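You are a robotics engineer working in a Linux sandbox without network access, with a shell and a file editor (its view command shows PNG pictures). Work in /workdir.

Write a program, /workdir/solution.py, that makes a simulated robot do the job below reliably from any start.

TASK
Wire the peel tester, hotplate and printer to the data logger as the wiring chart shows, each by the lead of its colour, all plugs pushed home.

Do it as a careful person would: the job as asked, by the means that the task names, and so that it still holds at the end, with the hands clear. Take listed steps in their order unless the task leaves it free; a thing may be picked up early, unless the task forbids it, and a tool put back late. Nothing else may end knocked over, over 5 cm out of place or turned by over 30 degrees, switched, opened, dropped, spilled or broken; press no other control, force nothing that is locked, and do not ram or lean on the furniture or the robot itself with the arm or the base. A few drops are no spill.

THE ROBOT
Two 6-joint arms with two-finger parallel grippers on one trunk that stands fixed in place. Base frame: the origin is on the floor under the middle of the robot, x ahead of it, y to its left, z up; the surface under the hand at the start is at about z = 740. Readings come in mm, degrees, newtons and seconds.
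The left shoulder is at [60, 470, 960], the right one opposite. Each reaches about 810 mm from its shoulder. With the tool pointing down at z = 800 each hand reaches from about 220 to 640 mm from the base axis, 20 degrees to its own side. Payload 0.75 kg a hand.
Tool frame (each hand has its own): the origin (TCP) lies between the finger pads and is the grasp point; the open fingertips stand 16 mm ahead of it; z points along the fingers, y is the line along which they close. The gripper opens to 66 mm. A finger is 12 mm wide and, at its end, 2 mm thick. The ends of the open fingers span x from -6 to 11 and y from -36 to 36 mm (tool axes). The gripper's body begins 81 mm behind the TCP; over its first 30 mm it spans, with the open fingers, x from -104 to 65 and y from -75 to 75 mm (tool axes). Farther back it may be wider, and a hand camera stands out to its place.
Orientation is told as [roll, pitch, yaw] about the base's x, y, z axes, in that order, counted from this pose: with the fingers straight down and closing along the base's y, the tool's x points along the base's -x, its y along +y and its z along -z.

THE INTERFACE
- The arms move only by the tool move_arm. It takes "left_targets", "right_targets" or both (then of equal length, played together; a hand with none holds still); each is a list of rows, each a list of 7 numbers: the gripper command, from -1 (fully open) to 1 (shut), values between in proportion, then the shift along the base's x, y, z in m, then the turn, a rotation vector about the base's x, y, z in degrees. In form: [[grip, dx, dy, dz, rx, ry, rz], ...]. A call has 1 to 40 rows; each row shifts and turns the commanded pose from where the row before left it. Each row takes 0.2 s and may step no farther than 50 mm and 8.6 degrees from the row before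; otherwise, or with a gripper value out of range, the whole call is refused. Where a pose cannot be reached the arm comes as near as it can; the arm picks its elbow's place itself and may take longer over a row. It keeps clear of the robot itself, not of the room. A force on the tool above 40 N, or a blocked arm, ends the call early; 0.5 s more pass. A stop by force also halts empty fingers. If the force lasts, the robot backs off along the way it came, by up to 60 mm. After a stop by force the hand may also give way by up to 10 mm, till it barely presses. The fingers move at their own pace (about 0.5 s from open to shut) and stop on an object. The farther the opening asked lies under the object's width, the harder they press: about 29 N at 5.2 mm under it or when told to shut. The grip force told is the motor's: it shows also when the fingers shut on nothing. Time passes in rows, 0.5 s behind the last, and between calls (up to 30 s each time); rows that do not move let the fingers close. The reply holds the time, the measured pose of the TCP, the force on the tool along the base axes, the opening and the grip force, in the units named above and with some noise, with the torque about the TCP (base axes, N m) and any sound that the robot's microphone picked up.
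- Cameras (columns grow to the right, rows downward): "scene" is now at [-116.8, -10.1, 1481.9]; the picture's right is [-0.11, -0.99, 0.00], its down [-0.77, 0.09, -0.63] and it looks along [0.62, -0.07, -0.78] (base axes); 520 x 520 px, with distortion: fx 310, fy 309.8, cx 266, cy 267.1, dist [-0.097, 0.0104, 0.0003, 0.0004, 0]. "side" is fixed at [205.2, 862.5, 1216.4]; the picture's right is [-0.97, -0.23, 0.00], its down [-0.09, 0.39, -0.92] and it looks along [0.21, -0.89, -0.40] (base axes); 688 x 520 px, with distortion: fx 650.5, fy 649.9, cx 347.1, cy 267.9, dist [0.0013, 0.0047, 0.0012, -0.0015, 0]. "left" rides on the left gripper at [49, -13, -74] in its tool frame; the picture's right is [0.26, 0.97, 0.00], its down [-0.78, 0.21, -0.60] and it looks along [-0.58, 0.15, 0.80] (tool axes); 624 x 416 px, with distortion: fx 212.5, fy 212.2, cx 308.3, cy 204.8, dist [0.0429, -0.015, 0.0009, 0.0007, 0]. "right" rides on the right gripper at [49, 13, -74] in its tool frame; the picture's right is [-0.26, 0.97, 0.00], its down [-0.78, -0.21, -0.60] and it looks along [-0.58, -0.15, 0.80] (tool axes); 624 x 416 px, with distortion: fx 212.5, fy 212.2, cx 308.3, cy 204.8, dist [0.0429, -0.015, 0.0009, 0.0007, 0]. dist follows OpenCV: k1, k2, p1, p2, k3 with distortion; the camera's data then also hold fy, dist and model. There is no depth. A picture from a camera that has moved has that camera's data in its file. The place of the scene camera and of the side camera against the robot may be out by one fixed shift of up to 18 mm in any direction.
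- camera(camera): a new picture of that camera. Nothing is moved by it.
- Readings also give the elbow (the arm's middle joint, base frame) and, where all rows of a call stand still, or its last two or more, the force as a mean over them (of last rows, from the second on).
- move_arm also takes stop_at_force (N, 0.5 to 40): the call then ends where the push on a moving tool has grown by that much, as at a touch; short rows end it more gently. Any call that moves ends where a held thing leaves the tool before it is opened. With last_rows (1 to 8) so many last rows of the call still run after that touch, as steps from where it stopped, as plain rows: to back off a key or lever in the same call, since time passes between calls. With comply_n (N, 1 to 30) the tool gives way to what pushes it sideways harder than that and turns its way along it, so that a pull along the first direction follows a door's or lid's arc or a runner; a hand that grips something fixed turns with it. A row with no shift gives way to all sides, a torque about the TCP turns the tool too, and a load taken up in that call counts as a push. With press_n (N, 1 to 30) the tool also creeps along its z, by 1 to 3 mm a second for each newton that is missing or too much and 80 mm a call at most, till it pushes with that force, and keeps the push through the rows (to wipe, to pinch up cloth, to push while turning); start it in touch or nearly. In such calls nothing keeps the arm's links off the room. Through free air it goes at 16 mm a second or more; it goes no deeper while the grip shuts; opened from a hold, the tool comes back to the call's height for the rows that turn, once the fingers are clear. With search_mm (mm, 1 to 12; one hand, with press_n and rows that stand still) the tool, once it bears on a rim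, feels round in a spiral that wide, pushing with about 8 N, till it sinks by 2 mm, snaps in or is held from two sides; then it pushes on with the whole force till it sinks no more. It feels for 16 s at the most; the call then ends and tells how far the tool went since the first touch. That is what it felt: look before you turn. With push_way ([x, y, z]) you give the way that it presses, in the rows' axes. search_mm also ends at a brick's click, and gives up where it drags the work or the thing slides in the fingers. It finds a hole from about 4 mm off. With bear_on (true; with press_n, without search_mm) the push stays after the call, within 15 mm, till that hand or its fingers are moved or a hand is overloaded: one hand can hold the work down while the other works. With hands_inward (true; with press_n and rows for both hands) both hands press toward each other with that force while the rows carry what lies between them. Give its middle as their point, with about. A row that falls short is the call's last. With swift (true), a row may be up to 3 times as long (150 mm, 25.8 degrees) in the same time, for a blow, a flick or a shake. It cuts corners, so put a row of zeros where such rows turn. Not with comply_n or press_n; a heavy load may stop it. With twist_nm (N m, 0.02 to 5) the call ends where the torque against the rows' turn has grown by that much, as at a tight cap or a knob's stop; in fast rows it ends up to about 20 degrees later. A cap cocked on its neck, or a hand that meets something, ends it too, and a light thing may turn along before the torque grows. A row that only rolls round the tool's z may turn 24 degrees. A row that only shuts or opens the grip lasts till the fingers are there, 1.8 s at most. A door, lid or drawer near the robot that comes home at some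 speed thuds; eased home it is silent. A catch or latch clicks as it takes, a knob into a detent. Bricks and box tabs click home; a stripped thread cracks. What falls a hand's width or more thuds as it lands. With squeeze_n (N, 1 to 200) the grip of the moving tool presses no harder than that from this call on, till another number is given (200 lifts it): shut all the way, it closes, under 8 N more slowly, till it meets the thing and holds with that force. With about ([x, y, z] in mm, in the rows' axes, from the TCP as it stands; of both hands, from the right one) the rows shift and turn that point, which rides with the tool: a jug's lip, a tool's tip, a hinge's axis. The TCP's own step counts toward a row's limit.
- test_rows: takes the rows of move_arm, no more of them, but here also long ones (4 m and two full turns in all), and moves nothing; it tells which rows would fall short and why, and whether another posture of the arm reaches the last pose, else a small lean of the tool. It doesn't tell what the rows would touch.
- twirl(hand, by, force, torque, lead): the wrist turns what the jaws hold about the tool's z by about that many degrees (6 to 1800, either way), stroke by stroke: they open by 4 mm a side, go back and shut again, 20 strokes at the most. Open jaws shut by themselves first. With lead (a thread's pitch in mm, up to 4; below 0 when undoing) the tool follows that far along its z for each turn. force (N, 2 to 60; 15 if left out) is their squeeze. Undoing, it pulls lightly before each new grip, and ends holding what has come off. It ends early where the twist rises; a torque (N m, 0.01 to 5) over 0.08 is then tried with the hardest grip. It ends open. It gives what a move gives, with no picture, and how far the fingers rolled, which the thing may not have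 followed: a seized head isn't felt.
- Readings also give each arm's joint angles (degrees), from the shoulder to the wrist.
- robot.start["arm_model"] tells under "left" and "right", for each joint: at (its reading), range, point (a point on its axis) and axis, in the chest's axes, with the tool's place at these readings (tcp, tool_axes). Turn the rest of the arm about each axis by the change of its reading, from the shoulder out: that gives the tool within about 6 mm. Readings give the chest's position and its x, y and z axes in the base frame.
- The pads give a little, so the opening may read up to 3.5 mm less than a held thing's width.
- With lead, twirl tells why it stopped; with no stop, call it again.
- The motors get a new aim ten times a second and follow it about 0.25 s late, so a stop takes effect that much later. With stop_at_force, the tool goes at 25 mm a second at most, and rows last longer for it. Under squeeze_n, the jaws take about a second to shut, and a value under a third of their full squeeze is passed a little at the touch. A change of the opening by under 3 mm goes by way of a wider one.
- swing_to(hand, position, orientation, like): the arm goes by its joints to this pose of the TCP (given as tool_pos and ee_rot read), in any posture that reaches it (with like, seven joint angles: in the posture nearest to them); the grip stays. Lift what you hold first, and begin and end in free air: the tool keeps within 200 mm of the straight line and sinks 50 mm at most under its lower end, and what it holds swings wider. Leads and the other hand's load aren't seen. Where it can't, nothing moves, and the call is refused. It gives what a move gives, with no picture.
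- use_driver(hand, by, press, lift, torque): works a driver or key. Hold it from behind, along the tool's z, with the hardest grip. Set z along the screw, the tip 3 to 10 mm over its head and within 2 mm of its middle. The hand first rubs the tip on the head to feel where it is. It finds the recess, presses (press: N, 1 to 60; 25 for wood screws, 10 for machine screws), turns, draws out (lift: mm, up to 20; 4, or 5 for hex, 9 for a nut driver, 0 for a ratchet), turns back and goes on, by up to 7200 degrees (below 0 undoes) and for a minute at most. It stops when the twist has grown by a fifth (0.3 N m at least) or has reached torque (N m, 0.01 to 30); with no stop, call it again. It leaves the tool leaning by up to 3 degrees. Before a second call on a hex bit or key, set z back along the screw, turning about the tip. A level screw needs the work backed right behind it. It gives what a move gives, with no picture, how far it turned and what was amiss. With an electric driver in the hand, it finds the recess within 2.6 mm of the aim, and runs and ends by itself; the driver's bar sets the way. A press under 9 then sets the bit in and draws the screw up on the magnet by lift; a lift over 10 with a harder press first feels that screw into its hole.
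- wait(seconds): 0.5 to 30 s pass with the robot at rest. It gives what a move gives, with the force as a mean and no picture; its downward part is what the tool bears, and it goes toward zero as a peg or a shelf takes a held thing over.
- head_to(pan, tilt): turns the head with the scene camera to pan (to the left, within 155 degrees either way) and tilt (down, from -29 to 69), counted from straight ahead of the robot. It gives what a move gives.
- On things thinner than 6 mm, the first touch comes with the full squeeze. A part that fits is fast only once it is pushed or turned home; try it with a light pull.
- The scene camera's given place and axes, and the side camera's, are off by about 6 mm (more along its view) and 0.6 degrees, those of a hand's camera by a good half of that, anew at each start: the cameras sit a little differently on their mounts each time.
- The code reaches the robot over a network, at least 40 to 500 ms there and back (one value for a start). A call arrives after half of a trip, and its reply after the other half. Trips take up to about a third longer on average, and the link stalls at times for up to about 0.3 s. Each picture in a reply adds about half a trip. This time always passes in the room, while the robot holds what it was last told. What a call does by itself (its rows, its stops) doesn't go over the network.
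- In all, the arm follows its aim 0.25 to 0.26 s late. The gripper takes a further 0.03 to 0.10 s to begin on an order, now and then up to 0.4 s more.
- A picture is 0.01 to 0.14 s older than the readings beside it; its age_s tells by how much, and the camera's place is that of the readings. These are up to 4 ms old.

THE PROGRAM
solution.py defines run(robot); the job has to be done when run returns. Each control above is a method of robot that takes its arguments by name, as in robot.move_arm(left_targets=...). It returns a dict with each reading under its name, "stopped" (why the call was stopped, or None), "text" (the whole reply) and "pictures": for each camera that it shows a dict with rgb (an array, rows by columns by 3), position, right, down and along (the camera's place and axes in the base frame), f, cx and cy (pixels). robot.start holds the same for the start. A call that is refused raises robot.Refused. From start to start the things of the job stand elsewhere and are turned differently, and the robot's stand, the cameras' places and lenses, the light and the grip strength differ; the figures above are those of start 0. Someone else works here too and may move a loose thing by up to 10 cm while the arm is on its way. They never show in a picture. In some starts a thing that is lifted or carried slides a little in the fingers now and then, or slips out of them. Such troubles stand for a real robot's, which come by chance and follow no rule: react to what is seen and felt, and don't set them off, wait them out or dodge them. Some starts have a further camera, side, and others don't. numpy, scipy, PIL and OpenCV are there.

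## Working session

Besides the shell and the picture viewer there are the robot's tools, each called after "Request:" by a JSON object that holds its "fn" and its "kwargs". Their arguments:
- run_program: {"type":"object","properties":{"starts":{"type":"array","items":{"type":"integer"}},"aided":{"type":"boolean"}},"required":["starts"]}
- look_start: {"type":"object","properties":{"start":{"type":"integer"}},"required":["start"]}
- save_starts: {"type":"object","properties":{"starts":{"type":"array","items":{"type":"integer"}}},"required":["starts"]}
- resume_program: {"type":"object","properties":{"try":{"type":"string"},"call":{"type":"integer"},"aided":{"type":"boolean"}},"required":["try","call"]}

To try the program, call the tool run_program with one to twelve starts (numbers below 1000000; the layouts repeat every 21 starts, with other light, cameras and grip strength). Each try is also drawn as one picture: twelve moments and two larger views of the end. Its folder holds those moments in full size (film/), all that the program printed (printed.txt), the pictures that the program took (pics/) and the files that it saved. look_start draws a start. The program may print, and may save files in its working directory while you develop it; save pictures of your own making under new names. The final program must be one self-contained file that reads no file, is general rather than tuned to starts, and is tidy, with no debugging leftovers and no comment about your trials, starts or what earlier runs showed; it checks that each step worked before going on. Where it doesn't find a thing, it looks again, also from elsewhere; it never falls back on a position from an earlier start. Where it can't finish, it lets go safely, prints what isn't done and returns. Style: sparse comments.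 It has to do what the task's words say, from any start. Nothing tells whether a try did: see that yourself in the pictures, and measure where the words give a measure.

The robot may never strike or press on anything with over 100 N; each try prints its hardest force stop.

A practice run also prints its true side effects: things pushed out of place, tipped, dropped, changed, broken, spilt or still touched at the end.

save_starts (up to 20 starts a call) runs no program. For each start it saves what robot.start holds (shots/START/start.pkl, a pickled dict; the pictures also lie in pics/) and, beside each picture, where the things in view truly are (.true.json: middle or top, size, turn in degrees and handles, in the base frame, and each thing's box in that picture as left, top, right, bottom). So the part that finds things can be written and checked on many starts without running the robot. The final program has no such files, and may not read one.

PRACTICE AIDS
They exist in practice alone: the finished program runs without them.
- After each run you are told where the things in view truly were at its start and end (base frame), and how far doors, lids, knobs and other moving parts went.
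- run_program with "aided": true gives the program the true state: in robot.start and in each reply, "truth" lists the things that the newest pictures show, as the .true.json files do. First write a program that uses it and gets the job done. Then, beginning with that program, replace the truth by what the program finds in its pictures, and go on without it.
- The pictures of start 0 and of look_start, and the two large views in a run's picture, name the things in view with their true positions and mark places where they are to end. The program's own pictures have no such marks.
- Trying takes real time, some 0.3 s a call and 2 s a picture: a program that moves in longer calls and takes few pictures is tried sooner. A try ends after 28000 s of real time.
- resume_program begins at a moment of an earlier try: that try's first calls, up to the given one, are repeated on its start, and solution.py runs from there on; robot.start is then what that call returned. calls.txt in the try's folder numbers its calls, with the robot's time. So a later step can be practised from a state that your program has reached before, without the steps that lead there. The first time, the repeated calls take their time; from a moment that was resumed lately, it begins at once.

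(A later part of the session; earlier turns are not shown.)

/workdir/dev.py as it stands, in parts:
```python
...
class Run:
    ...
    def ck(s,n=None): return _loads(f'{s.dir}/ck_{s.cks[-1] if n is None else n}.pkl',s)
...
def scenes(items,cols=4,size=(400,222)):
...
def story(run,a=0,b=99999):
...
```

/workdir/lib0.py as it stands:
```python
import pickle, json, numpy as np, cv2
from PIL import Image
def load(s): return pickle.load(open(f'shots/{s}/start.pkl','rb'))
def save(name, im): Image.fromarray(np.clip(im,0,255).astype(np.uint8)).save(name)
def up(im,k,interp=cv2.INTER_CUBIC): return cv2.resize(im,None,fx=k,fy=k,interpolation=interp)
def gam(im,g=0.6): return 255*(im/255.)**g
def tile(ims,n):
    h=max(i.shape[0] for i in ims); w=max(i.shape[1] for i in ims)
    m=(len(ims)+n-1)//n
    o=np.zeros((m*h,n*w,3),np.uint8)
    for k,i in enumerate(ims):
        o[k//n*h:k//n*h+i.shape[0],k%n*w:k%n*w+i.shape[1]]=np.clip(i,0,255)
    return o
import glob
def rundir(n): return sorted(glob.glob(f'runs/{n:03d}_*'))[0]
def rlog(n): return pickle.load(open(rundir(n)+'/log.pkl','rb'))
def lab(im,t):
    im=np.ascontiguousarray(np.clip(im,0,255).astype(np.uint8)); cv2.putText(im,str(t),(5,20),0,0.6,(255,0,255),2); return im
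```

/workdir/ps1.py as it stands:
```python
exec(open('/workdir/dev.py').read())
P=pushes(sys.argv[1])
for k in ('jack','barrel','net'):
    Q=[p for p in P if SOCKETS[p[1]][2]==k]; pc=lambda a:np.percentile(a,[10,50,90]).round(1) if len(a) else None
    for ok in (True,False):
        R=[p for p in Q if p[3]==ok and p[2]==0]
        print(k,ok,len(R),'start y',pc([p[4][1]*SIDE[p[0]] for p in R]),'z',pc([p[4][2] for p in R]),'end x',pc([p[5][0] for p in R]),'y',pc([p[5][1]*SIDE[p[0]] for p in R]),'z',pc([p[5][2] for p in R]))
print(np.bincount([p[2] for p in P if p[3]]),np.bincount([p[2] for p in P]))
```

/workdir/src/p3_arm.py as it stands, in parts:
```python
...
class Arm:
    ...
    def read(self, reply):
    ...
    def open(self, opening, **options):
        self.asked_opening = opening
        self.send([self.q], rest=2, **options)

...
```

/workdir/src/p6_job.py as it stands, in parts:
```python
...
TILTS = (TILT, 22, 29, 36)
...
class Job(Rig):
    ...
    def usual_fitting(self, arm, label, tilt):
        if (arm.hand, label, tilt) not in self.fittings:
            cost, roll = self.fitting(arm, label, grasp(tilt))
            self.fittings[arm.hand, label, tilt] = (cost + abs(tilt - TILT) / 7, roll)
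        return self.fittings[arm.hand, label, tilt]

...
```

Request:
{"fn": "run_program", "kwargs": {"starts": [126,129,132,133,135,137,143,146]}}

```text
start 126: the program ran to its end; ended at 1208 s after 606 calls; force stops 0; side effects: none; picture: runs/024_start126/film.png
truly, at the start (base frame, mm): red lead middle [424.0, 189.0, 743.0]; red plug middle [358.0, 323.0, 746.0], turned 11.0 degrees; red plug middle [391.0, 336.0, 746.0], turned 24.0 degrees; blue lead middle [258.0, -213.0, 742.0]; blue plug middle [267.0, -365.0, 746.0], turned -169.0 degrees; blue plug middle [307.0, -357.0, 746.0], turned -169.0 degrees; black lead middle [431.0, 202.0, 745.0]; black plug middle [435.0, 355.0, 746.0], turned -6.0 degrees; black plug middle [476.0, 341.0, 746.0], turned -4.0 degrees; yellow lead middle [316.0, 112.0, 742.0]; yellow plug middle [265.0, 255.0, 746.0], turned 12.0 degrees; yellow plug middle [304.0, 263.0, 746.0], turned 12.0 degrees; orange lead middle [486.0, -189.0, 742.0]; orange plug middle [457.0, -335.0, 746.0], turned 176.0 degrees; orange plug middle [497.0, -338.0, 746.0], turned 176.0 degrees; green lead middle [418.0, -77.0, 742.0]
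truly, at the end (base frame, mm): red lead middle [398.0, 189.0, 759.0]; red plug middle [523.0, 330.0, 776.0], turned -90.0 degrees; red plug middle [523.0, 63.0, 776.0], turned -90.0 degrees; blue lead middle [410.0, 182.0, 762.0]; blue plug middle [523.0, 270.0, 776.0], turned -89.0 degrees; blue plug middle [523.0, 105.0, 776.0], turned -91.0 degrees; black lead middle [420.0, 109.0, 760.0]; black plug middle [521.0, -21.0, 776.0], turned 85.0 degrees; black plug middle [521.0, 210.0, 776.0], turned -90.0 degrees; yellow lead middle [397.0, -87.0, 755.0]; yellow plug middle [523.0, -198.0, 776.0], turned -91.0 degrees; yellow plug middle [523.0, 21.0, 776.0], turned -90.0 degrees; orange lead middle [472.0, -254.0, 769.0]; orange plug middle [520.0, -263.0, 776.0], turned -86.0 degrees; orange plug middle [521.0, -64.0, 776.0], turned -88.0 degrees; green lead middle [414.0, -237.0, 754.0]
missing []

start 129: the program ran to its end; ended at 1312 s after 696 calls; force stops 0; side effects: none; picture: runs/024_start129/film.png
truly, at the start (base frame, mm): red lead middle [458.0, 63.0, 742.0]; red plug middle [416.0, 209.0, 746.0], turned 9.0 degrees; red plug middle [455.0, 215.0, 746.0], turned 9.0 degrees; blue lead middle [315.0, -63.0, 743.0]; blue plug middle [286.0, -212.0, 746.0], turned 170.0 degrees; blue plug middle [326.0, -214.0, 746.0], turned -180.0 degrees; black lead middle [470.0, 176.0, 743.0]; black plug middle [434.0, 324.0, 746.0], turned -6.0 degrees; black plug middle [474.0, 319.0, 746.0], turned -6.0 degrees; yellow lead middle [294.0, 168.0, 744.0]; yellow plug middle [258.0, 315.0, 746.0], turned 6.0 degrees; yellow plug middle [297.0, 319.0, 746.0], turned 3.0 degrees; orange lead middle [399.0, -67.0, 742.0]; orange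 plug middle [422.0, -214.0, 746.0], turned -169.0 degrees; orange plug middle [460.0, -205.0, 746.0], turned -159.0 degrees; green lead middle [278.0, -221.0, 743.0]
truly, at the end (base frame, mm): red lead middle [484.0, 171.0, 760.0]; red plug middle [523.0, 63.0, 776.0], turned -91.0 degrees; red plug middle [523.0, 330.0, 776.0], turned -90.0 degrees; blue lead middle [469.0, 83.0, 769.0]; blue plug middle [522.0, 104.0, 776.0], turned -89.0 degrees; blue plug middle [523.0, 269.0, 776.0], turned 96.0 degrees; black lead middle [465.0, 80.0, 757.0]; black plug middle [521.0, 210.0, 776.0], turned -90.0 degrees; black plug middle [521.0, -21.0, 776.0], turned -89.0 degrees; yellow lead middle [464.0, -36.0, 768.0]; yellow plug middle [523.0, 21.0, 776.0], turned -90.0 degrees; yellow plug middle [523.0, -198.0, 776.0], turned 89.0 degrees; orange lead middle [383.0, -160.0, 752.0]; orange plug middle [521.0, -262.0, 776.0], turned -90.0 degrees; orange plug middle [521.0, -63.0, 776.0], turned -90.0 degrees; green lead middle [465.0, -159.0, 771.0]
missing []

start 132: the program ran to its end; ended at 887 s after 530 calls; force stops 0; side effects: none; picture: runs/024_start132/film.png
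truly, at the start (base frame, mm): red lead middle [253.0, 80.0, 743.0]; red plug middle [258.0, 232.0, 746.0], turned -10.0 degrees; red plug middle [298.0, 225.0, 746.0], turned -10.0 degrees; blue lead middle [270.0, -115.0, 742.0]; blue plug middle [258.0, -267.0, 746.0], turned -177.0 degrees; blue plug middle [298.0, -265.0, 746.0], turned -177.0 degrees; black lead middle [417.0, 72.0, 745.0]; black plug middle [426.0, 219.0, 747.0], turned -14.0 degrees; black plug middle [469.0, 213.0, 746.0], turned -12.0 degrees; yellow lead middle [379.0, 180.0, 743.0]; yellow plug middle [312.0, 306.0, 746.0], turned 8.0 degrees; yellow plug middle [344.0, 335.0, 746.0], turned 23.0 degrees; orange lead middle [466.0, -77.0, 742.0]; orange plug middle [430.0, -218.0, 746.0], turned 166.0 degrees; orange plug middle [469.0, -228.0, 746.0], turned 166.0 degrees; green lead middle [380.0, -139.0, 743.0]
truly, at the end (base frame, mm): red lead middle [412.0, 197.0, 754.0]; red plug middle [523.0, 63.0, 776.0], turned -90.0 degrees; red plug middle [523.0, 330.0, 776.0], turned -90.0 degrees; blue lead middle [388.0, 182.0, 755.0]; blue plug middle [523.0, 270.0, 776.0], turned -89.0 degrees; blue plug middle [523.0, 105.0, 776.0], turned -90.0 degrees; black lead middle [449.0, 49.0, 756.0]; black plug middle [521.0, -21.0, 776.0], turned -90.0 degrees; black plug middle [521.0, 210.0, 776.0], turned -89.0 degrees; yellow lead middle [458.0, -80.0, 754.0]; yellow plug middle [523.0, -198.0, 776.0], turned -90.0 degrees; yellow plug middle [522.0, 21.0, 776.0], turned -90.0 degrees; orange lead middle [409.0, -180.0, 754.0]; orange plug middle [521.0, -262.0, 776.0], turned -90.0 degrees; orange plug middle [521.0, -63.0, 776.0], turned -90.0 degrees; green lead middle [390.0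, -232.0, 755.0]
missing []

start 133: the program ran to its end; ended at 3455 s after 1300 calls; force stops 0; side effects: lg green lead b is still touched; picture: runs/024_start133/film.png
truly, at the start (base frame, mm): red lead middle [466.0, 322.0, 745.0]; red plug middle [390.0, 449.0, 746.0], turned 26.0 degrees; red plug middle [426.0, 467.0, 746.0], turned 26.0 degrees; blue lead middle [301.0, 26.0, 742.0]; blue plug middle [304.0, -125.0, 746.0], turned -171.0 degrees; blue plug middle [344.0, -119.0, 746.0], turned -171.0 degrees; black lead middle [423.0, 166.0, 742.0]; black plug middle [432.0, 315.0, 746.0], turned -11.0 degrees; black plug middle [471.0, 308.0, 746.0], turned -11.0 degrees; yellow lead middle [270.0, 324.0, 742.0]; yellow plug middle [286.0, 475.0, 746.0], turned -14.0 degrees; yellow plug middle [325.0, 465.0, 746.0], turned -14.0 degrees; orange lead middle [480.0, -107.0, 742.0]; orange plug middle [454.0, -248.0, 746.0], turned 166.0 degrees; orange plug middle [493.0, -258.0, 746.0], turned 166.0 degrees; green lead middle [374.0, -99.0, 742.0]
truly, at the end (base frame, mm): red lead middle [392.0, 301.0, 758.0]; red plug middle [523.0, 430.0, 776.0], turned -90.0 degrees; red plug middle [523.0, 163.0, 776.0], turned -90.0 degrees; blue lead middle [423.0, 241.0, 757.0]; blue plug middle [523.0, 205.0, 776.0], turned -90.0 degrees; blue plug middle [523.0, 370.0, 776.0], turned -89.0 degrees; black lead middle [396.0, 181.0, 758.0]; black plug middle [520.0, 80.0, 777.0], turned 84.0 degrees; black plug middle [521.0, 310.0, 776.0], turned 127.0 degrees; yellow lead middle [419.0, 20.0, 773.0]; yellow plug middle [523.0, 121.0, 776.0], turned -90.0 degrees; yellow plug middle [523.0, -98.0, 776.0], turned 89.0 degrees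; orange lead middle [401.0, -54.0, 753.0]; orange plug middle [521.0, 37.0, 776.0], turned -88.0 degrees; orange plug middle [521.0, -162.0, 776.0], turned -91.0 degrees; green lead middle [452.0, -123.0, 750.0]
~~~~~~~~~~~^^^^^^^^^^^^^^^^^^^^^^^^^^^
  File "solution.py", line 1451, in put_down
    self.release(arm)
    ~~~~~~~~~~~~^^^^^
  File "solution.py", line 1414, in release
    arm.go(back, back.shifted(25 * UP), step=13, margin=-20, rest=0)
    ~~~~~~^^^^^^^^^^^^^^^^^^^^^^^^^^^^^^^^^^^^^^^^^^^^^^^^^^^^^^^^^^
  File "solution.py", line 509, in go
    self.send(commands, **options)
    ~~~~~~~~~^^^^^^^^^^^^^^^^^^^^^
  File "solution.py", line 489, in send
    reply = self.robot.move_arm(**{self.hand + '_targets': rows[first:first + 40]}, **options)
  File "solution.py", line 1730, in call
    if s.n > CAP: raise RuntimeError('cap')
                  ^^^^^^^^^^^^^^^^^^^^^^^^^
RuntimeError: cap

start 135: the program ran to its end; ended at 3198 s after 1300 calls; force stops 0; side effects: none; picture: runs/024_start135/film.png
truly, at the start (base frame, mm): red lead middle [411.0, 267.0, 746.0]; red plug middle [441.0, 412.0, 746.0], turned -20.0 degrees; red plug middle [479.0, 399.0, 746.0], turned -20.0 degrees; blue lead middle [383.0, -93.0, 743.0]; blue plug middle [298.0, -212.0, 746.0], turned 148.0 degrees; blue plug middle [327.0, -239.0, 746.0], turned 155.0 degrees; black lead middle [462.0, 164.0, 742.0]; black plug middle [459.0, 314.0, 746.0], turned -6.0 degrees; black plug middle [499.0, 309.0, 746.0], turned -6.0 degrees; yellow lead middle [377.0, 96.0, 744.0]; yellow plug middle [340.0, 244.0, 746.0], turned 3.0 degrees; yellow plug middle [380.0, 246.0, 746.0], turned 4.0 degrees; orange lead middle [499.0, -172.0, 753.0]; orange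 plug middle [451.0, -313.0, 746.0], turned 133.0 degrees; orange plug middle [491.0, -319.0, 746.0], turned 177.0 degrees; green lead middle [449.0, -243.0, 742.0]
truly, at the end (base frame, mm): red lead middle [427.0, 174.0, 758.0]; red plug middle [523.0, 63.0, 776.0], turned -90.0 degrees; red plug middle [523.0, 330.0, 776.0], turned -89.0 degrees; blue lead middle [447.0, 134.0, 758.0]; blue plug middle [523.0, 105.0, 776.0], turned 93.0 degrees; blue plug middle [523.0, 270.0, 776.0], turned 95.0 degrees; black lead middle [443.0, 88.0, 758.0]; black plug middle [520.0, -21.0, 776.0], turned 91.0 degrees; black plug middle [521.0, 210.0, 776.0], turned -89.0 degrees; yellow lead middle [341.0, -9.0, 748.0]; yellow plug middle [522.0, 21.0, 776.0], turned -89.0 degrees; yellow plug middle [210.0, -57.0, 651.0], turned 67.0 degrees; orange lead middle [472.0, -122.0, 758.0]; orange plug middle [521.0, -262.0, 776.0], turned -91.0 degrees; orange plug middle [521.0, -63.0, 776.0], turned -90.0 degrees; green lead middle [452.0, -201.0, 760.0]
586, in wire
    view, plugs = self.find_plugs(lead)
                  ~~~~~~~~~~~~~~~^^^^^^
  File "solution.py", line 1209, in find_plugs
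    view = self.peek(frame, across)
  File "solution.py", line 1198, in peek
    return self.visit(arm, pose, low=65)
           ~~~~~~~~~~^^^^^^^^^^^^^^^^^^^
  File "solution.py", line 1047, in visit
    return arm.look()
           ~~~~~~~~^^
  File "solution.py", line 566, in look
    view = View(self.robot.camera(camera=self.hand)['pictures'][self.hand])
                ~~~~~~~~~~~~~~~~~^^^^^^^^^^^^^^^^^^
  File "solution.py", line 1730, in call
    if s.n > CAP: raise RuntimeError('cap')
                  ^^^^^^^^^^^^^^^^^^^^^^^^^
RuntimeError: cap

start 137: the program ran to its end; ended at 1538 s after 715 calls; force stops 0; side effects: none; picture: runs/024_start137/film.png
truly, at the start (base frame, mm): red lead middle [355.0, 191.0, 742.0]; red plug middle [353.0, 342.0, 746.0], turned -7.0 degrees; red plug middle [393.0, 338.0, 746.0], turned -7.0 degrees; blue lead middle [275.0, -31.0, 743.0]; blue plug middle [259.0, -181.0, 746.0], turned 176.0 degrees; blue plug middle [273.0, -182.0, 746.0], turned 180.0 degrees; black lead middle [394.0, 69.0, 742.0]; black plug middle [438.0, 212.0, 746.0], turned -25.0 degrees; black plug middle [474.0, 195.0, 746.0], turned -25.0 degrees; yellow lead middle [272.0, 126.0, 743.0]; yellow plug middle [254.0, 276.0, 746.0], turned -1.0 degrees; yellow plug middle [294.0, 276.0, 746.0], turned -1.0 degrees; orange lead middle [377.0, -185.0, 743.0]; orange plug middle [438.0, -321.0, 747.0], turned -154.0 degrees; orange plug middle [490.0, -286.0, 747.0], turned -136.0 degrees; green lead middle [449.0, -238.0, 742.0]
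truly, at the end (base frame, mm): red lead middle [391.0, 188.0, 756.0]; red plug middle [523.0, 330.0, 776.0], turned -89.0 degrees; red plug middle [523.0, 63.0, 776.0], turned -89.0 degrees; blue lead middle [449.0, 125.0, 769.0]; blue plug middle [523.0, 270.0, 776.0], turned -89.0 degrees; blue plug middle [523.0, 105.0, 776.0], turned -90.0 degrees; black lead middle [466.0, 44.0, 756.0]; black plug middle [521.0, -21.0, 776.0], turned -90.0 degrees; black plug middle [521.0, 210.0, 776.0], turned -89.0 degrees; yellow lead middle [412.0, -66.0, 756.0]; yellow plug middle [523.0, -198.0, 776.0], turned -90.0 degrees; yellow plug middle [523.0, 21.0, 776.0], turned -91.0 degrees; orange lead middle [403.0, -156.0, 754.0]; orange plug middle [521.0, -63.0, 776.0], turned -90.0 degrees; orange plug middle [521.0, -262.0, 776.0], turned -91.0 degrees; green lead middle [460.0, -228.0, 757.0]
missing []

start 143: the program ran to its end; ended at 1676 s after 900 calls; force stops 1, the hardest at 48 N; side effects: none; picture: runs/024_start143/film.png
truly, at the start (base frame, mm): red lead middle [351.0, 217.0, 743.0]; red plug middle [387.0, 362.0, 746.0], turned -21.0 degrees; red plug middle [425.0, 348.0, 746.0], turned -21.0 degrees; blue lead middle [313.0, -273.0, 742.0]; blue plug middle [298.0, -424.0, 746.0], turned -178.0 degrees; blue plug middle [338.0, -422.0, 746.0], turned -178.0 degrees; black lead middle [355.0, 90.0, 742.0]; black plug middle [388.0, 236.0, 746.0], turned -21.0 degrees; black plug middle [426.0, 222.0, 746.0], turned -21.0 degrees; yellow lead middle [240.0, 78.0, 742.0]; yellow plug middle [206.0, 225.0, 746.0], turned 5.0 degrees; yellow plug middle [246.0, 229.0, 746.0], turned 5.0 degrees; orange lead middle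 [397.0, -108.0, 742.0]; orange plug middle [364.0, -254.0, 747.0], turned 175.0 degrees; orange plug middle [404.0, -257.0, 746.0], turned 175.0 degrees; green lead middle [369.0, -277.0, 745.0]
truly, at the end (base frame, mm): red lead middle [367.0, 198.0, 760.0]; red plug middle [473.0, 330.0, 776.0], turned 90.0 degrees; red plug middle [473.0, 63.0, 776.0], turned 89.0 degrees; blue lead middle [368.0, 215.0, 758.0]; blue plug middle [473.0, 270.0, 776.0], turned -90.0 degrees; blue plug middle [473.0, 105.0, 776.0], turned -90.0 degrees; black lead middle [356.0, 147.0, 768.0]; black plug middle [470.0, -20.0, 776.0], turned 87.0 degrees; black plug middle [470.0, 210.0, 776.0], turned -89.0 degrees; yellow lead middle [224.0, 63.0, 742.0]; yellow plug middle [192.0, 211.0, 746.0], turned 10.0 degrees; yellow plug middle [213.0, 210.0, 746.0], turned 18.0 degrees; orange lead middle [332.0, -160.0, 754.0]; orange plug middle [471.0, -262.0, 776.0], turned -90.0 degrees; orange plug middle [471.0, -63.0, 776.0], turned -90.0 degrees; green lead middle [368.0, -234.0, 757.0]
missing ['CH 3', 'PROBE']

start 146: the program ran to its end; ended at 1175 s after 624 calls; force stops 0; side effects: none; picture: runs/024_start146/film.png
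truly, at the start (base frame, mm): red lead middle [491.0, 319.0, 743.0]; red plug middle [455.0, 461.0, 746.0], turned 14.0 degrees; red plug middle [494.0, 471.0, 746.0], turned 14.0 degrees; blue lead middle [354.0, -17.0, 742.0]; blue plug middle [274.0, -146.0, 746.0], turned 156.0 degrees; blue plug middle [311.0, -163.0, 746.0], turned 156.0 degrees; black lead middle [393.0, 218.0, 742.0]; black plug middle [439.0, 360.0, 746.0], turned -26.0 degrees; black plug middle [475.0, 343.0, 746.0], turned -26.0 degrees; yellow lead middle [267.0, 248.0, 742.0]; yellow plug middle [255.0, 399.0, 746.0], turned -3.0 degrees; yellow plug middle [295.0, 397.0, 746.0], turned -3.0 degrees; orange lead middle [476.0, -40.0, 742.0]; orange plug middle [457.0, -183.0, 746.0], turned 169.0 degrees; orange plug middle [496.0, -190.0, 746.0], turned 169.0 degrees; green lead middle [341.0, -141.0, 746.0]
truly, at the end (base frame, mm): red lead middle [387.0, 293.0, 756.0]; red plug middle [523.0, 430.0, 776.0], turned -90.0 degrees; red plug middle [523.0, 163.0, 776.0], turned -90.0 degrees; blue lead middle [397.0, 264.0, 759.0]; blue plug middle [523.0, 205.0, 776.0], turned -90.0 degrees; blue plug middle [523.0, 370.0, 776.0], turned 90.0 degrees; black lead middle [386.0, 190.0, 753.0]; black plug middle [521.0, 310.0, 776.0], turned -89.0 degrees; black plug middle [520.0, 79.0, 776.0], turned -90.0 degrees; yellow lead middle [401.0, 15.0, 768.0]; yellow plug middle [523.0, 121.0, 776.0], turned -89.0 degrees; yellow plug middle [523.0, -98.0, 776.0], turned 90.0 degrees; orange lead middle [400.0, -52.0, 752.0]; orange plug middle [521.0, 37.0, 776.0], turned -90.0 degrees; orange plug middle [520.0, -161.0, 776.0], turned -93.0 degrees; green lead middle [388.0,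 -143.0, 754.0]
missing []
```

```bash
cd /workdir; cat > st.py <<'E'
exec(open('/workdir/dev.py').read())
import glob
for d in sorted(glob.glob('runs/%s*'%sys.argv[1])):
    print(d[5:],end=' '); story(d[5:],0,int(sys.argv[2]) if len(sys.argv)>2 else 900)
E
python3 st.py 024; python3 ps1.py 024 | tail -1
```

```text
024_start126 | 47 blu r> put | 61 blu r> put | 79 blu l pinch1/2.2 put | 97 blu l IN:CH1 | 136 blu l pinch0/5.5 put | 154 blu l IN:TRAVEL | 185 ora r IN:OUT2 | 215 ora r IN:HEATER | 244 gre r IN:NET | 277 gre r IN:DATA | 313 yel l T:CH_3_out_reach put | 336 yel l IN:CH3 | 369 yel N> T:something_way_fingers | 382 yel N> pinch1/2.5 put | 399 yel r IN:PROBE(1) | 439 bla l IN:MOTOR | 470 bla l> put | 486 bla r IN:OUT1 | 515 red l IN:CH2 | 547 red l IN:LOAD | 578 che missing []
024_start129 | 47 red l pinch2/2.7 put | 64 red l pinch0/4.5 put | 82 red l IN:CH2 | 111 red l IN:LOAD | 146 blu r> put | 164 blu r> T:something_way_fingers | 176 blu r> pinch2/2.9 put | 195 blu l T:CH_1_out_reach put | 215 blu l IN:CH1(1) | 258 blu l IN:TRAVEL(1) | 309 bla l T:no_black_plug_lies_there_n | 321 bla l pinch2/0.0 T:fingers_missed_black_lead | 344 bla l pinch1/4.9 put T:left_arm_was_stopped:_stop | 362 bla l pinch4/2.4 put | 380 bla l IN:MOTOR | 411 bla r IN:OUT1 | 447 ora r IN:OUT2 | 478 ora r IN:HEATER | 510 gre r pinch1/2.2 put | 528 gre r IN:NET | 561 gre r IN:DATA | 592 yel l IN:CH3(1) | 635 yel r IN:PROBE | 669 che missing []
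024_start132 | 47 ora r IN:OUT2 | 77 ora r IN:HEATER | 107 yel l T:CH_3_out_reach put | 129 yel l IN:CH3 | 160 yel r IN:PROBE | 192 bla l IN:MOTOR | 224 bla l IN:OUT1 | 257 red l IN:CH2 | 289 red l IN:LOAD | 320 blu r> put | 337 blu r> put | 352 blu l IN:CH1 | 385 blu l pinch2/2.0 put | 404 blu l IN:TRAVEL | 438 gre r IN:NET | 471 gre r IN:DATA | 503 che missing []
024_start133 | 47 bla l put | 63 bla l T:black_plug_did_not_go_into put | 180 bla l pinch2/0.0 T:fingers_missed_black_lead | 195 bla l IN:OUT1(1) | 238 bla N> T:black_lead_out_reach | 253 bla N> T:black_lead_out_reach | 266 bla r> T:no_black_plug_lies_there_n | 279 bla l IN:MOTOR | 313 blu l T:something_way_fingers | 324 blu l T:CH_1_out_reach put | 343 blu l pinch2/2.8 put | 363 blu l IN:CH1(1) | 405 blu l IN:TRAVEL | 438 yel l IN:CH3 | 470 yel l> put | 485 yel r IN:PROBE | 520 ora r IN:HEATER | 552 ora r IN:OUT2 | 585 red l IN:CH2 | 616 red l IN:LOAD | 645 gre r IN:DATA | 677 gre r> put | 693 gre r> put | 709 gre r> put | 725 gre r> put | 741 gre r> put | 760 gre r> T:right_arm_has_no_way_there | 765 gre r> put | 780 gre r> T:no_green_plug_lies_there_n | 788 che missing ['NET'] | 811 gre r> put | 829 gre r> put | 845 gre l> put | 861 gre r> put | 879 gre r> put | 900 gre
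024_start135 | 50 yel l pinch4/3.1 put | 68 yel l IN:CH3 | 103 yel l> T:no_yellow_plug_lies_there_ | 165 yel | 224 blu r> put | 240 blu l IN:CH1 | 274 blu r> put | 289 blu l IN:TRAVEL(1) | 330 bla l IN:MOTOR | 364 bla l> put | 380 bla r IN:OUT1 | 414 ora r IN:OUT2 | 450 ora r pinch5/2.8 put | 468 ora r IN:HEATER | 498 red l pinch5/3.0 put | 516 red l pinch4/2.6 put | 534 red l pinch3/2.8 put | 555 red l IN:CH2 | 588 red l IN:LOAD(4) | 660 gre r IN:NET | 692 gre r IN:DATA | 724 che missing ['PROBE'] | 749 yel l> T:no_yellow_plug_lies_there_ | 797 yel r T:no_yellow_plug_lies_there_ | 858 yel
024_start137 | 47 bla l IN:MOTOR | 80 bla l> put | 97 bla r IN:OUT1 | 133 blu r> T:right_arm_has_no_way_there | 137 blu r> pinch9/3.4 put | 160 blu l pinch2/2.4 put | 182 blu r> put | 197 blu l put | 215 blu l IN:CH1(1) | 257 blu l put | 276 blu l IN:TRAVEL(1) | 318 ora r IN:OUT2 | 351 ora r IN:HEATER | 383 gre r IN:NET | 417 gre r IN:DATA | 449 yel l IN:CH3(4) | 526 yel l> put | 587 yel r IN:PROBE | 623 red l IN:CH2 | 655 red l IN:LOAD | 687 che missing []
024_start143 | 48 yel | 78 bla l IN:MOTOR | 113 bla l pinch1/2.1 put | 132 bla r IN:OUT1 | 162 blu r> put | 178 blu l IN:CH1(1) | 221 blu r> put | 237 blu l pinch3/0.0 T:fingers_missed_blue_lead | 254 blu l T:something_way_fingers | 269 blu l pinch11/2.5 T:left_arm_cannot_go_there | 285 blu l pinch11/2.9 T:right_arm_cannot_go_there | 300 blu l pinch7/2.4 T:left_arm_cannot_go_there | 315 blu l pinch4/4.3 put | 335 red l IN:CH2(3) | 408 red l pinch1/1.8 put T:left_arm_was_stopped:_stop | 428 red l IN:LOAD | 462 ora r IN:OUT2 | 494 ora r IN:HEATER | 524 gre r IN:NET | 559 gre r IN:DATA | 590 che missing ['TRAVEL', 'CH 3', 'PROBE'] | 609 yel | 640 blu l T:left_arm_has_no_way_there | 644 blu l pinch1/0.0 T:fingers_missed_blue_lead | 658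 blu l pinch1/2.0 T:left_arm_cannot_go_there | 710 blu l pinch1/0.0 T:fingers_missed_blue_lead | 723 blu l pinch1/2.2 T:left_arm_cannot_go_there | 736 blu l IN:TRAVEL | 770 che missing ['CH 3', 'PROBE'] | 792 yel | 823 che missing ['CH 3', 'PROBE'] | 845 yel | 876 che missing ['CH 3', 'PROBE']
024_start146 | 47 bla l IN:OUT1 | 80 bla l IN:MOTOR | 112 blu l pinch1/3.0 put | 132 blu l IN:CH1(1) | 175 blu l IN:TRAVEL | 208 ora r IN:HEATER | 241 ora r IN:OUT2 | 272 gre r IN:DATA | 303 gre r> put | 318 gre l> T:something_way_fingers | 330 gre l> put | 347 gre l> put | 363 gre l> put | 378 gre r IN:NET | 414 yel l pinch2/2.3 put | 431 yel l T:CH_3_out_reach put | 451 yel l IN:CH3 | 482 yel l> put | 498 yel r IN:PROBE | 530 red l IN:CH2 | 564 red l IN:LOAD | 596 che missing []
[78 11  0  1  2] [93 15  4  4  3  1  1  1  1]
```

```bash
cd /workdir && ./lg 024_start143 | sed -n 7,22p | cut -c1-150;  ./lg 024_start135 | grep -A14 "^\[103\]" | cut -c1-150; cat > /tmp/a.py <<'E'
exec(open('/workdir/dev.py').read())
r=Run('024_start133'); job=r.ck(693)
for h,a in job.arms.items(): print(h,[job.usual_fitting(a,'NET',t) for t in TILTS])
scenes([('024_start135',[50,68,103,165]),('024_start143',[48,162,237,590]),('024_start133',[47,180,238,693]),('024_start129',[47,146,309,362])],4,(480,266))
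E
python3 /tmp/a.py
```

```text
[48] [('yellow', ('CH 3', 'PROBE')), ('black', ('OUT 1', 'MOTOR')), ('blue', ('CH 1', 'TRAVEL')), ('red', ('CH 2', 'LOAD')), ('orange', ('OUT 2', 'HEA
[48] DATA LOGGER [485.63 -7.68 775.22] -0.79
[48] PEEL TESTER [489. 282.77 775.72] -0.79
[48] HOTPLATE [ 481.91 -237.54 774.78] -0.73
[48] PRINTER [ 479.21 -382.05 774.9 ] -0.71
[48] order ['yellow', 'black', 'blue', 'red', 'orange', 'green']
[48] checkpoint yellow ['CH 3', 'PROBE']
[51] plugs [ 409. -487. 746.] []
[53] plugs [ 319. -485. 746.] []
[55] plugs [ 321. -325. 746.] []
[57] plugs [ 411. -327. 746.] []
[59] plugs [ 413. -167. 746.] []
[61] plugs [ 323. -165. 746.] []
[63] plugs [326. -5. 746.] []
[65] plugs [416. -7. 746.] []
[68] plugs [418. 153. 746.] []
[103] checkpoint yellow ['PROBE']
[107] plugs [330. 16. 747.] [([483.1, 51.2, 744.8], [ -1., 1., 165.], 0.31))]
[109] plugs [406. 36. 747.] []
[112] plugs [340. -24. 747.] []
[115] plugs [330. 16. 747.] []
[117] plugs [406. 36. 747.] [([503.1, -15.4, 744.3], [ -1., 1., 177.], 0.33))]
[120] plugs [340. -24. 747.] [([357.5, -3.8, 746.4], [ -2., 1., -34.], 0.08))]
[122] plugs [ 463. -481. 746.] []
[124] plugs [ 373. -480. 746.] []
[126] plugs [ 283. -479. 746.] []
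[128] plugs [ 284. -319. 746.] []
[130] plugs [ 374. -320. 746.] []
[132] plugs [ 464. -321. 746.] []
[134] plugs [ 465. -161. 746.] []
[136] plugs [ 375. -160. 746.] []
left [(inf, None), (inf, None), (inf, None), (inf, None)]
right [(inf, None), (inf, None), (inf, None), (np.float64(8.496146992102851), 0)]
```

View /workdir/v/a.png

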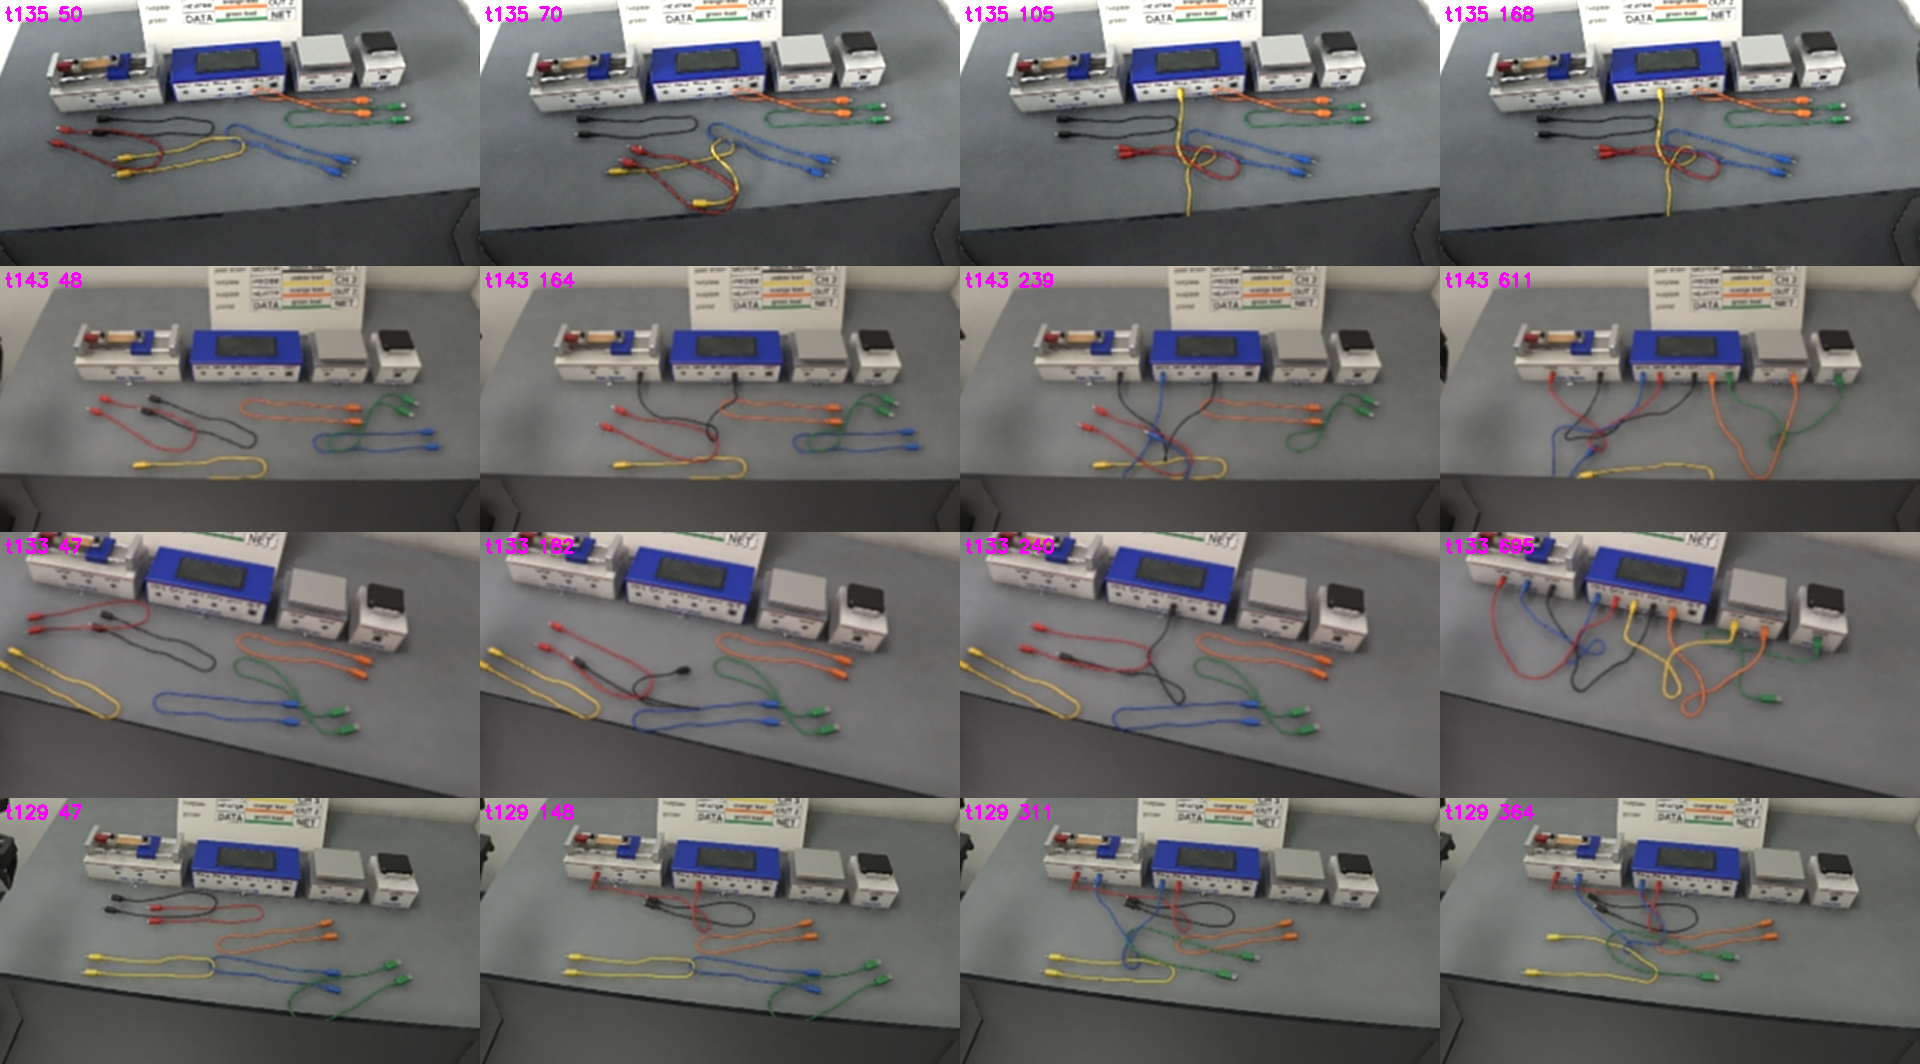

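```bash
cd /workdir && ./lg 024_start133 | awk -F'[][]' '$2>=47 && $2<180' | grep -v "shove\|checkpoint\|room\|plugs" | cut -c1-150; for s in 129 143; do ./lg 024_start$s | grep "was stopped" ; done; for s in 126 132 146 129 133; do ./lg 024_start$s | grep -B6 "out of reach" | grep "way\|hold" | head -2 | cut -c1-130; done;  ./lg 024_start137 | grep -B2 "no way" | cut -c1-150
```

```text
[47] [('black', ('OUT 1', 'MOTOR')), ('blue', ('CH 1', 'TRAVEL')), ('yellow', ('CH 3', 'PROBE')), ('orange', ('OUT 2', 'HEATER')), ('red', ('CH 2', 'L
[47] DATA LOGGER [532.48 99.08 774.85] -0.00
[47] PEEL TESTER [531.91 389.26 775.12] -0.06
[47] HOTPLATE [ 532.48 -131.19 775.5 ] -0.15
[47] PRINTER [ 532.03 -276.01 775.59] -0.09
[47] order ['black', 'blue', 'yellow', 'orange', 'red', 'green']
[50] way left OUT 1 [467.73 307.2 745.39] [ -6. -15. 1.]
[52] above [468.06 306.25 744.48] [-6.13 0.04 0. ] 0.67 1.00
[54] above [467.19 307. 744.39] [-3.16 0.33 0.01] 0.99 1.00
[56] down [1.4 0.68 0.79] 27.00 0.00 [0.3 0.5 2.1]
[58] hold 12.10 [-1.64 -0.29 13.15] [ 0.23 -0.29 0.31 0.2 0.03 -0.32] 0.42 1.00
[59] put down [342.48 279.08 747.5 ] 90.00 False
[69] way left OUT 1 [414.69 308.53 745.15] [ 0. -15. 0.]
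[71] above [414.25 307.75 745.02] [-5.58 0.7 0.03] 0.87 1.00
[73] down [0.12 0.95 0.31] 27.00 0.67 [-3.4 0.7 1.7]
[75] hold 11.70 [-2.56 1.31 12.97] [-0.07 1.31 0.17 0.03 -0.02 -0.04] 0.18 1.00
[78] slip? [11.42 15.27] [5.46 3.44 1.6 ] 0.42
[78] socket 2 [-0.46 0.26 0.02]
[88] push left OUT 1 0 False [-4.63 -0.06 0.12] [-1.4 -0.95 -1.79] -21 77.17 11.60
[98] push left OUT 1 1 False [-5.01 -0.85 0.05] [-1.58 -0.83 -1.38] -21 77.57 11.60
[107] push left OUT 1 2 False [-3.87 0.69 -1. ] [-1.86 -0.3 -1.44] -21 78.32 11.60
[110] slip? [11.57 16.5 ] [6.4 3.16 2.56] 0.32
[110] socket 3 [-0.52 0.01 0.12]
[120] push left OUT 1 3 False [-4.99 0.82 -0.11] [-1.44 -0.54 -1.81] -21 76.73 11.60
[129] push left OUT 1 4 False [-5.49 -0.13 1.79] [-4.89 -1.41 -0.84] -21 78.42 11.60
[139] push left OUT 1 5 False [-4.84 -2.19 -0.55] [-0.66 -1.53 -3.33] -21 77.14 11.70
[142] slip? [12.71 17.7 ] [6.91 3.46 2.24] 0.27
[142] socket 2 [-0.28 -0.26 0.02]
[153] push left OUT 1 6 False [-4.64 0.86 -2.28] [ 0.04 -1.46 -4.81] -21 76.75 11.60
[162] push left OUT 1 7 False [-5.52 2.7 0.84] [-5.61 0.15 -0.77] -21 78.83 11.60
[172] push left OUT 1 8 False [-5.49 2.05 -2.07] [-1.26 -0.11 -3.49] -21 77.48 11.60
[173] TROUBLE the black plug did not go into OUT 1
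[174] put down [342.75 78.99 747.89] 0.00 False
[360] TROUBLE the left arm was stopped: stopped in row 13 (left hand): the held thing left the tool; the commanded pose is n
[424] TROUBLE the left arm was stopped: stopped in row 7 (left hand): the force on the tool passed its limit at 48 N (the re
[317] way left CH 3 [260.35 255.03 746.97] [ 6. -15. -1.]
[326] hold 10.70 [ 2.02 -0.34 11.97] [-0.07 -0.34 -0.33 0.55 -0.04 0.04] 1 1.00
[111] way left CH 3 [314.7 304.84 747.15] [ 0. -15. 0.]
[119] hold 10.50 [-0.1 0.36 11.35] [ 0.03 0.36 0.76 0.59 -0.48 0.09] 0.99 1.00
[435] way left CH 3 [402.57 81.2 747.53] [ 0. -15. 0.]
[441] hold 11.10 [ 2.09 0.97 11.62] [ 0.22 0.97 0.99 0.58 -0.12 -0.35] 0.90 1.00
[199] way left CH 1 [405.05 73.21 746.85] [ 6. -15. -1.]
[205] hold 10.90 [-0.34 -0.2 9.87] [-0.39 -0.2 1.09 2.44 -1.48 1.42] 0.80 1.00
[253] way None None [ 209.09 -144.81 747.26] None
[266] way None None [ 208.9 -142.42 747.34] None
[137] plugs [ 271. -182. 747.] [([ 265.6, -180.8, 745.2], [ 3., 1., -94.], 0.81)), ([ 279. , -186.2, 746. ], [ 9., -4., -89.], 0.57))]
[137] way right None [ 265.57 -180.83 745.21] [ 0. -15. 0.]
[137] TROUBLE the right arm has no way there
```

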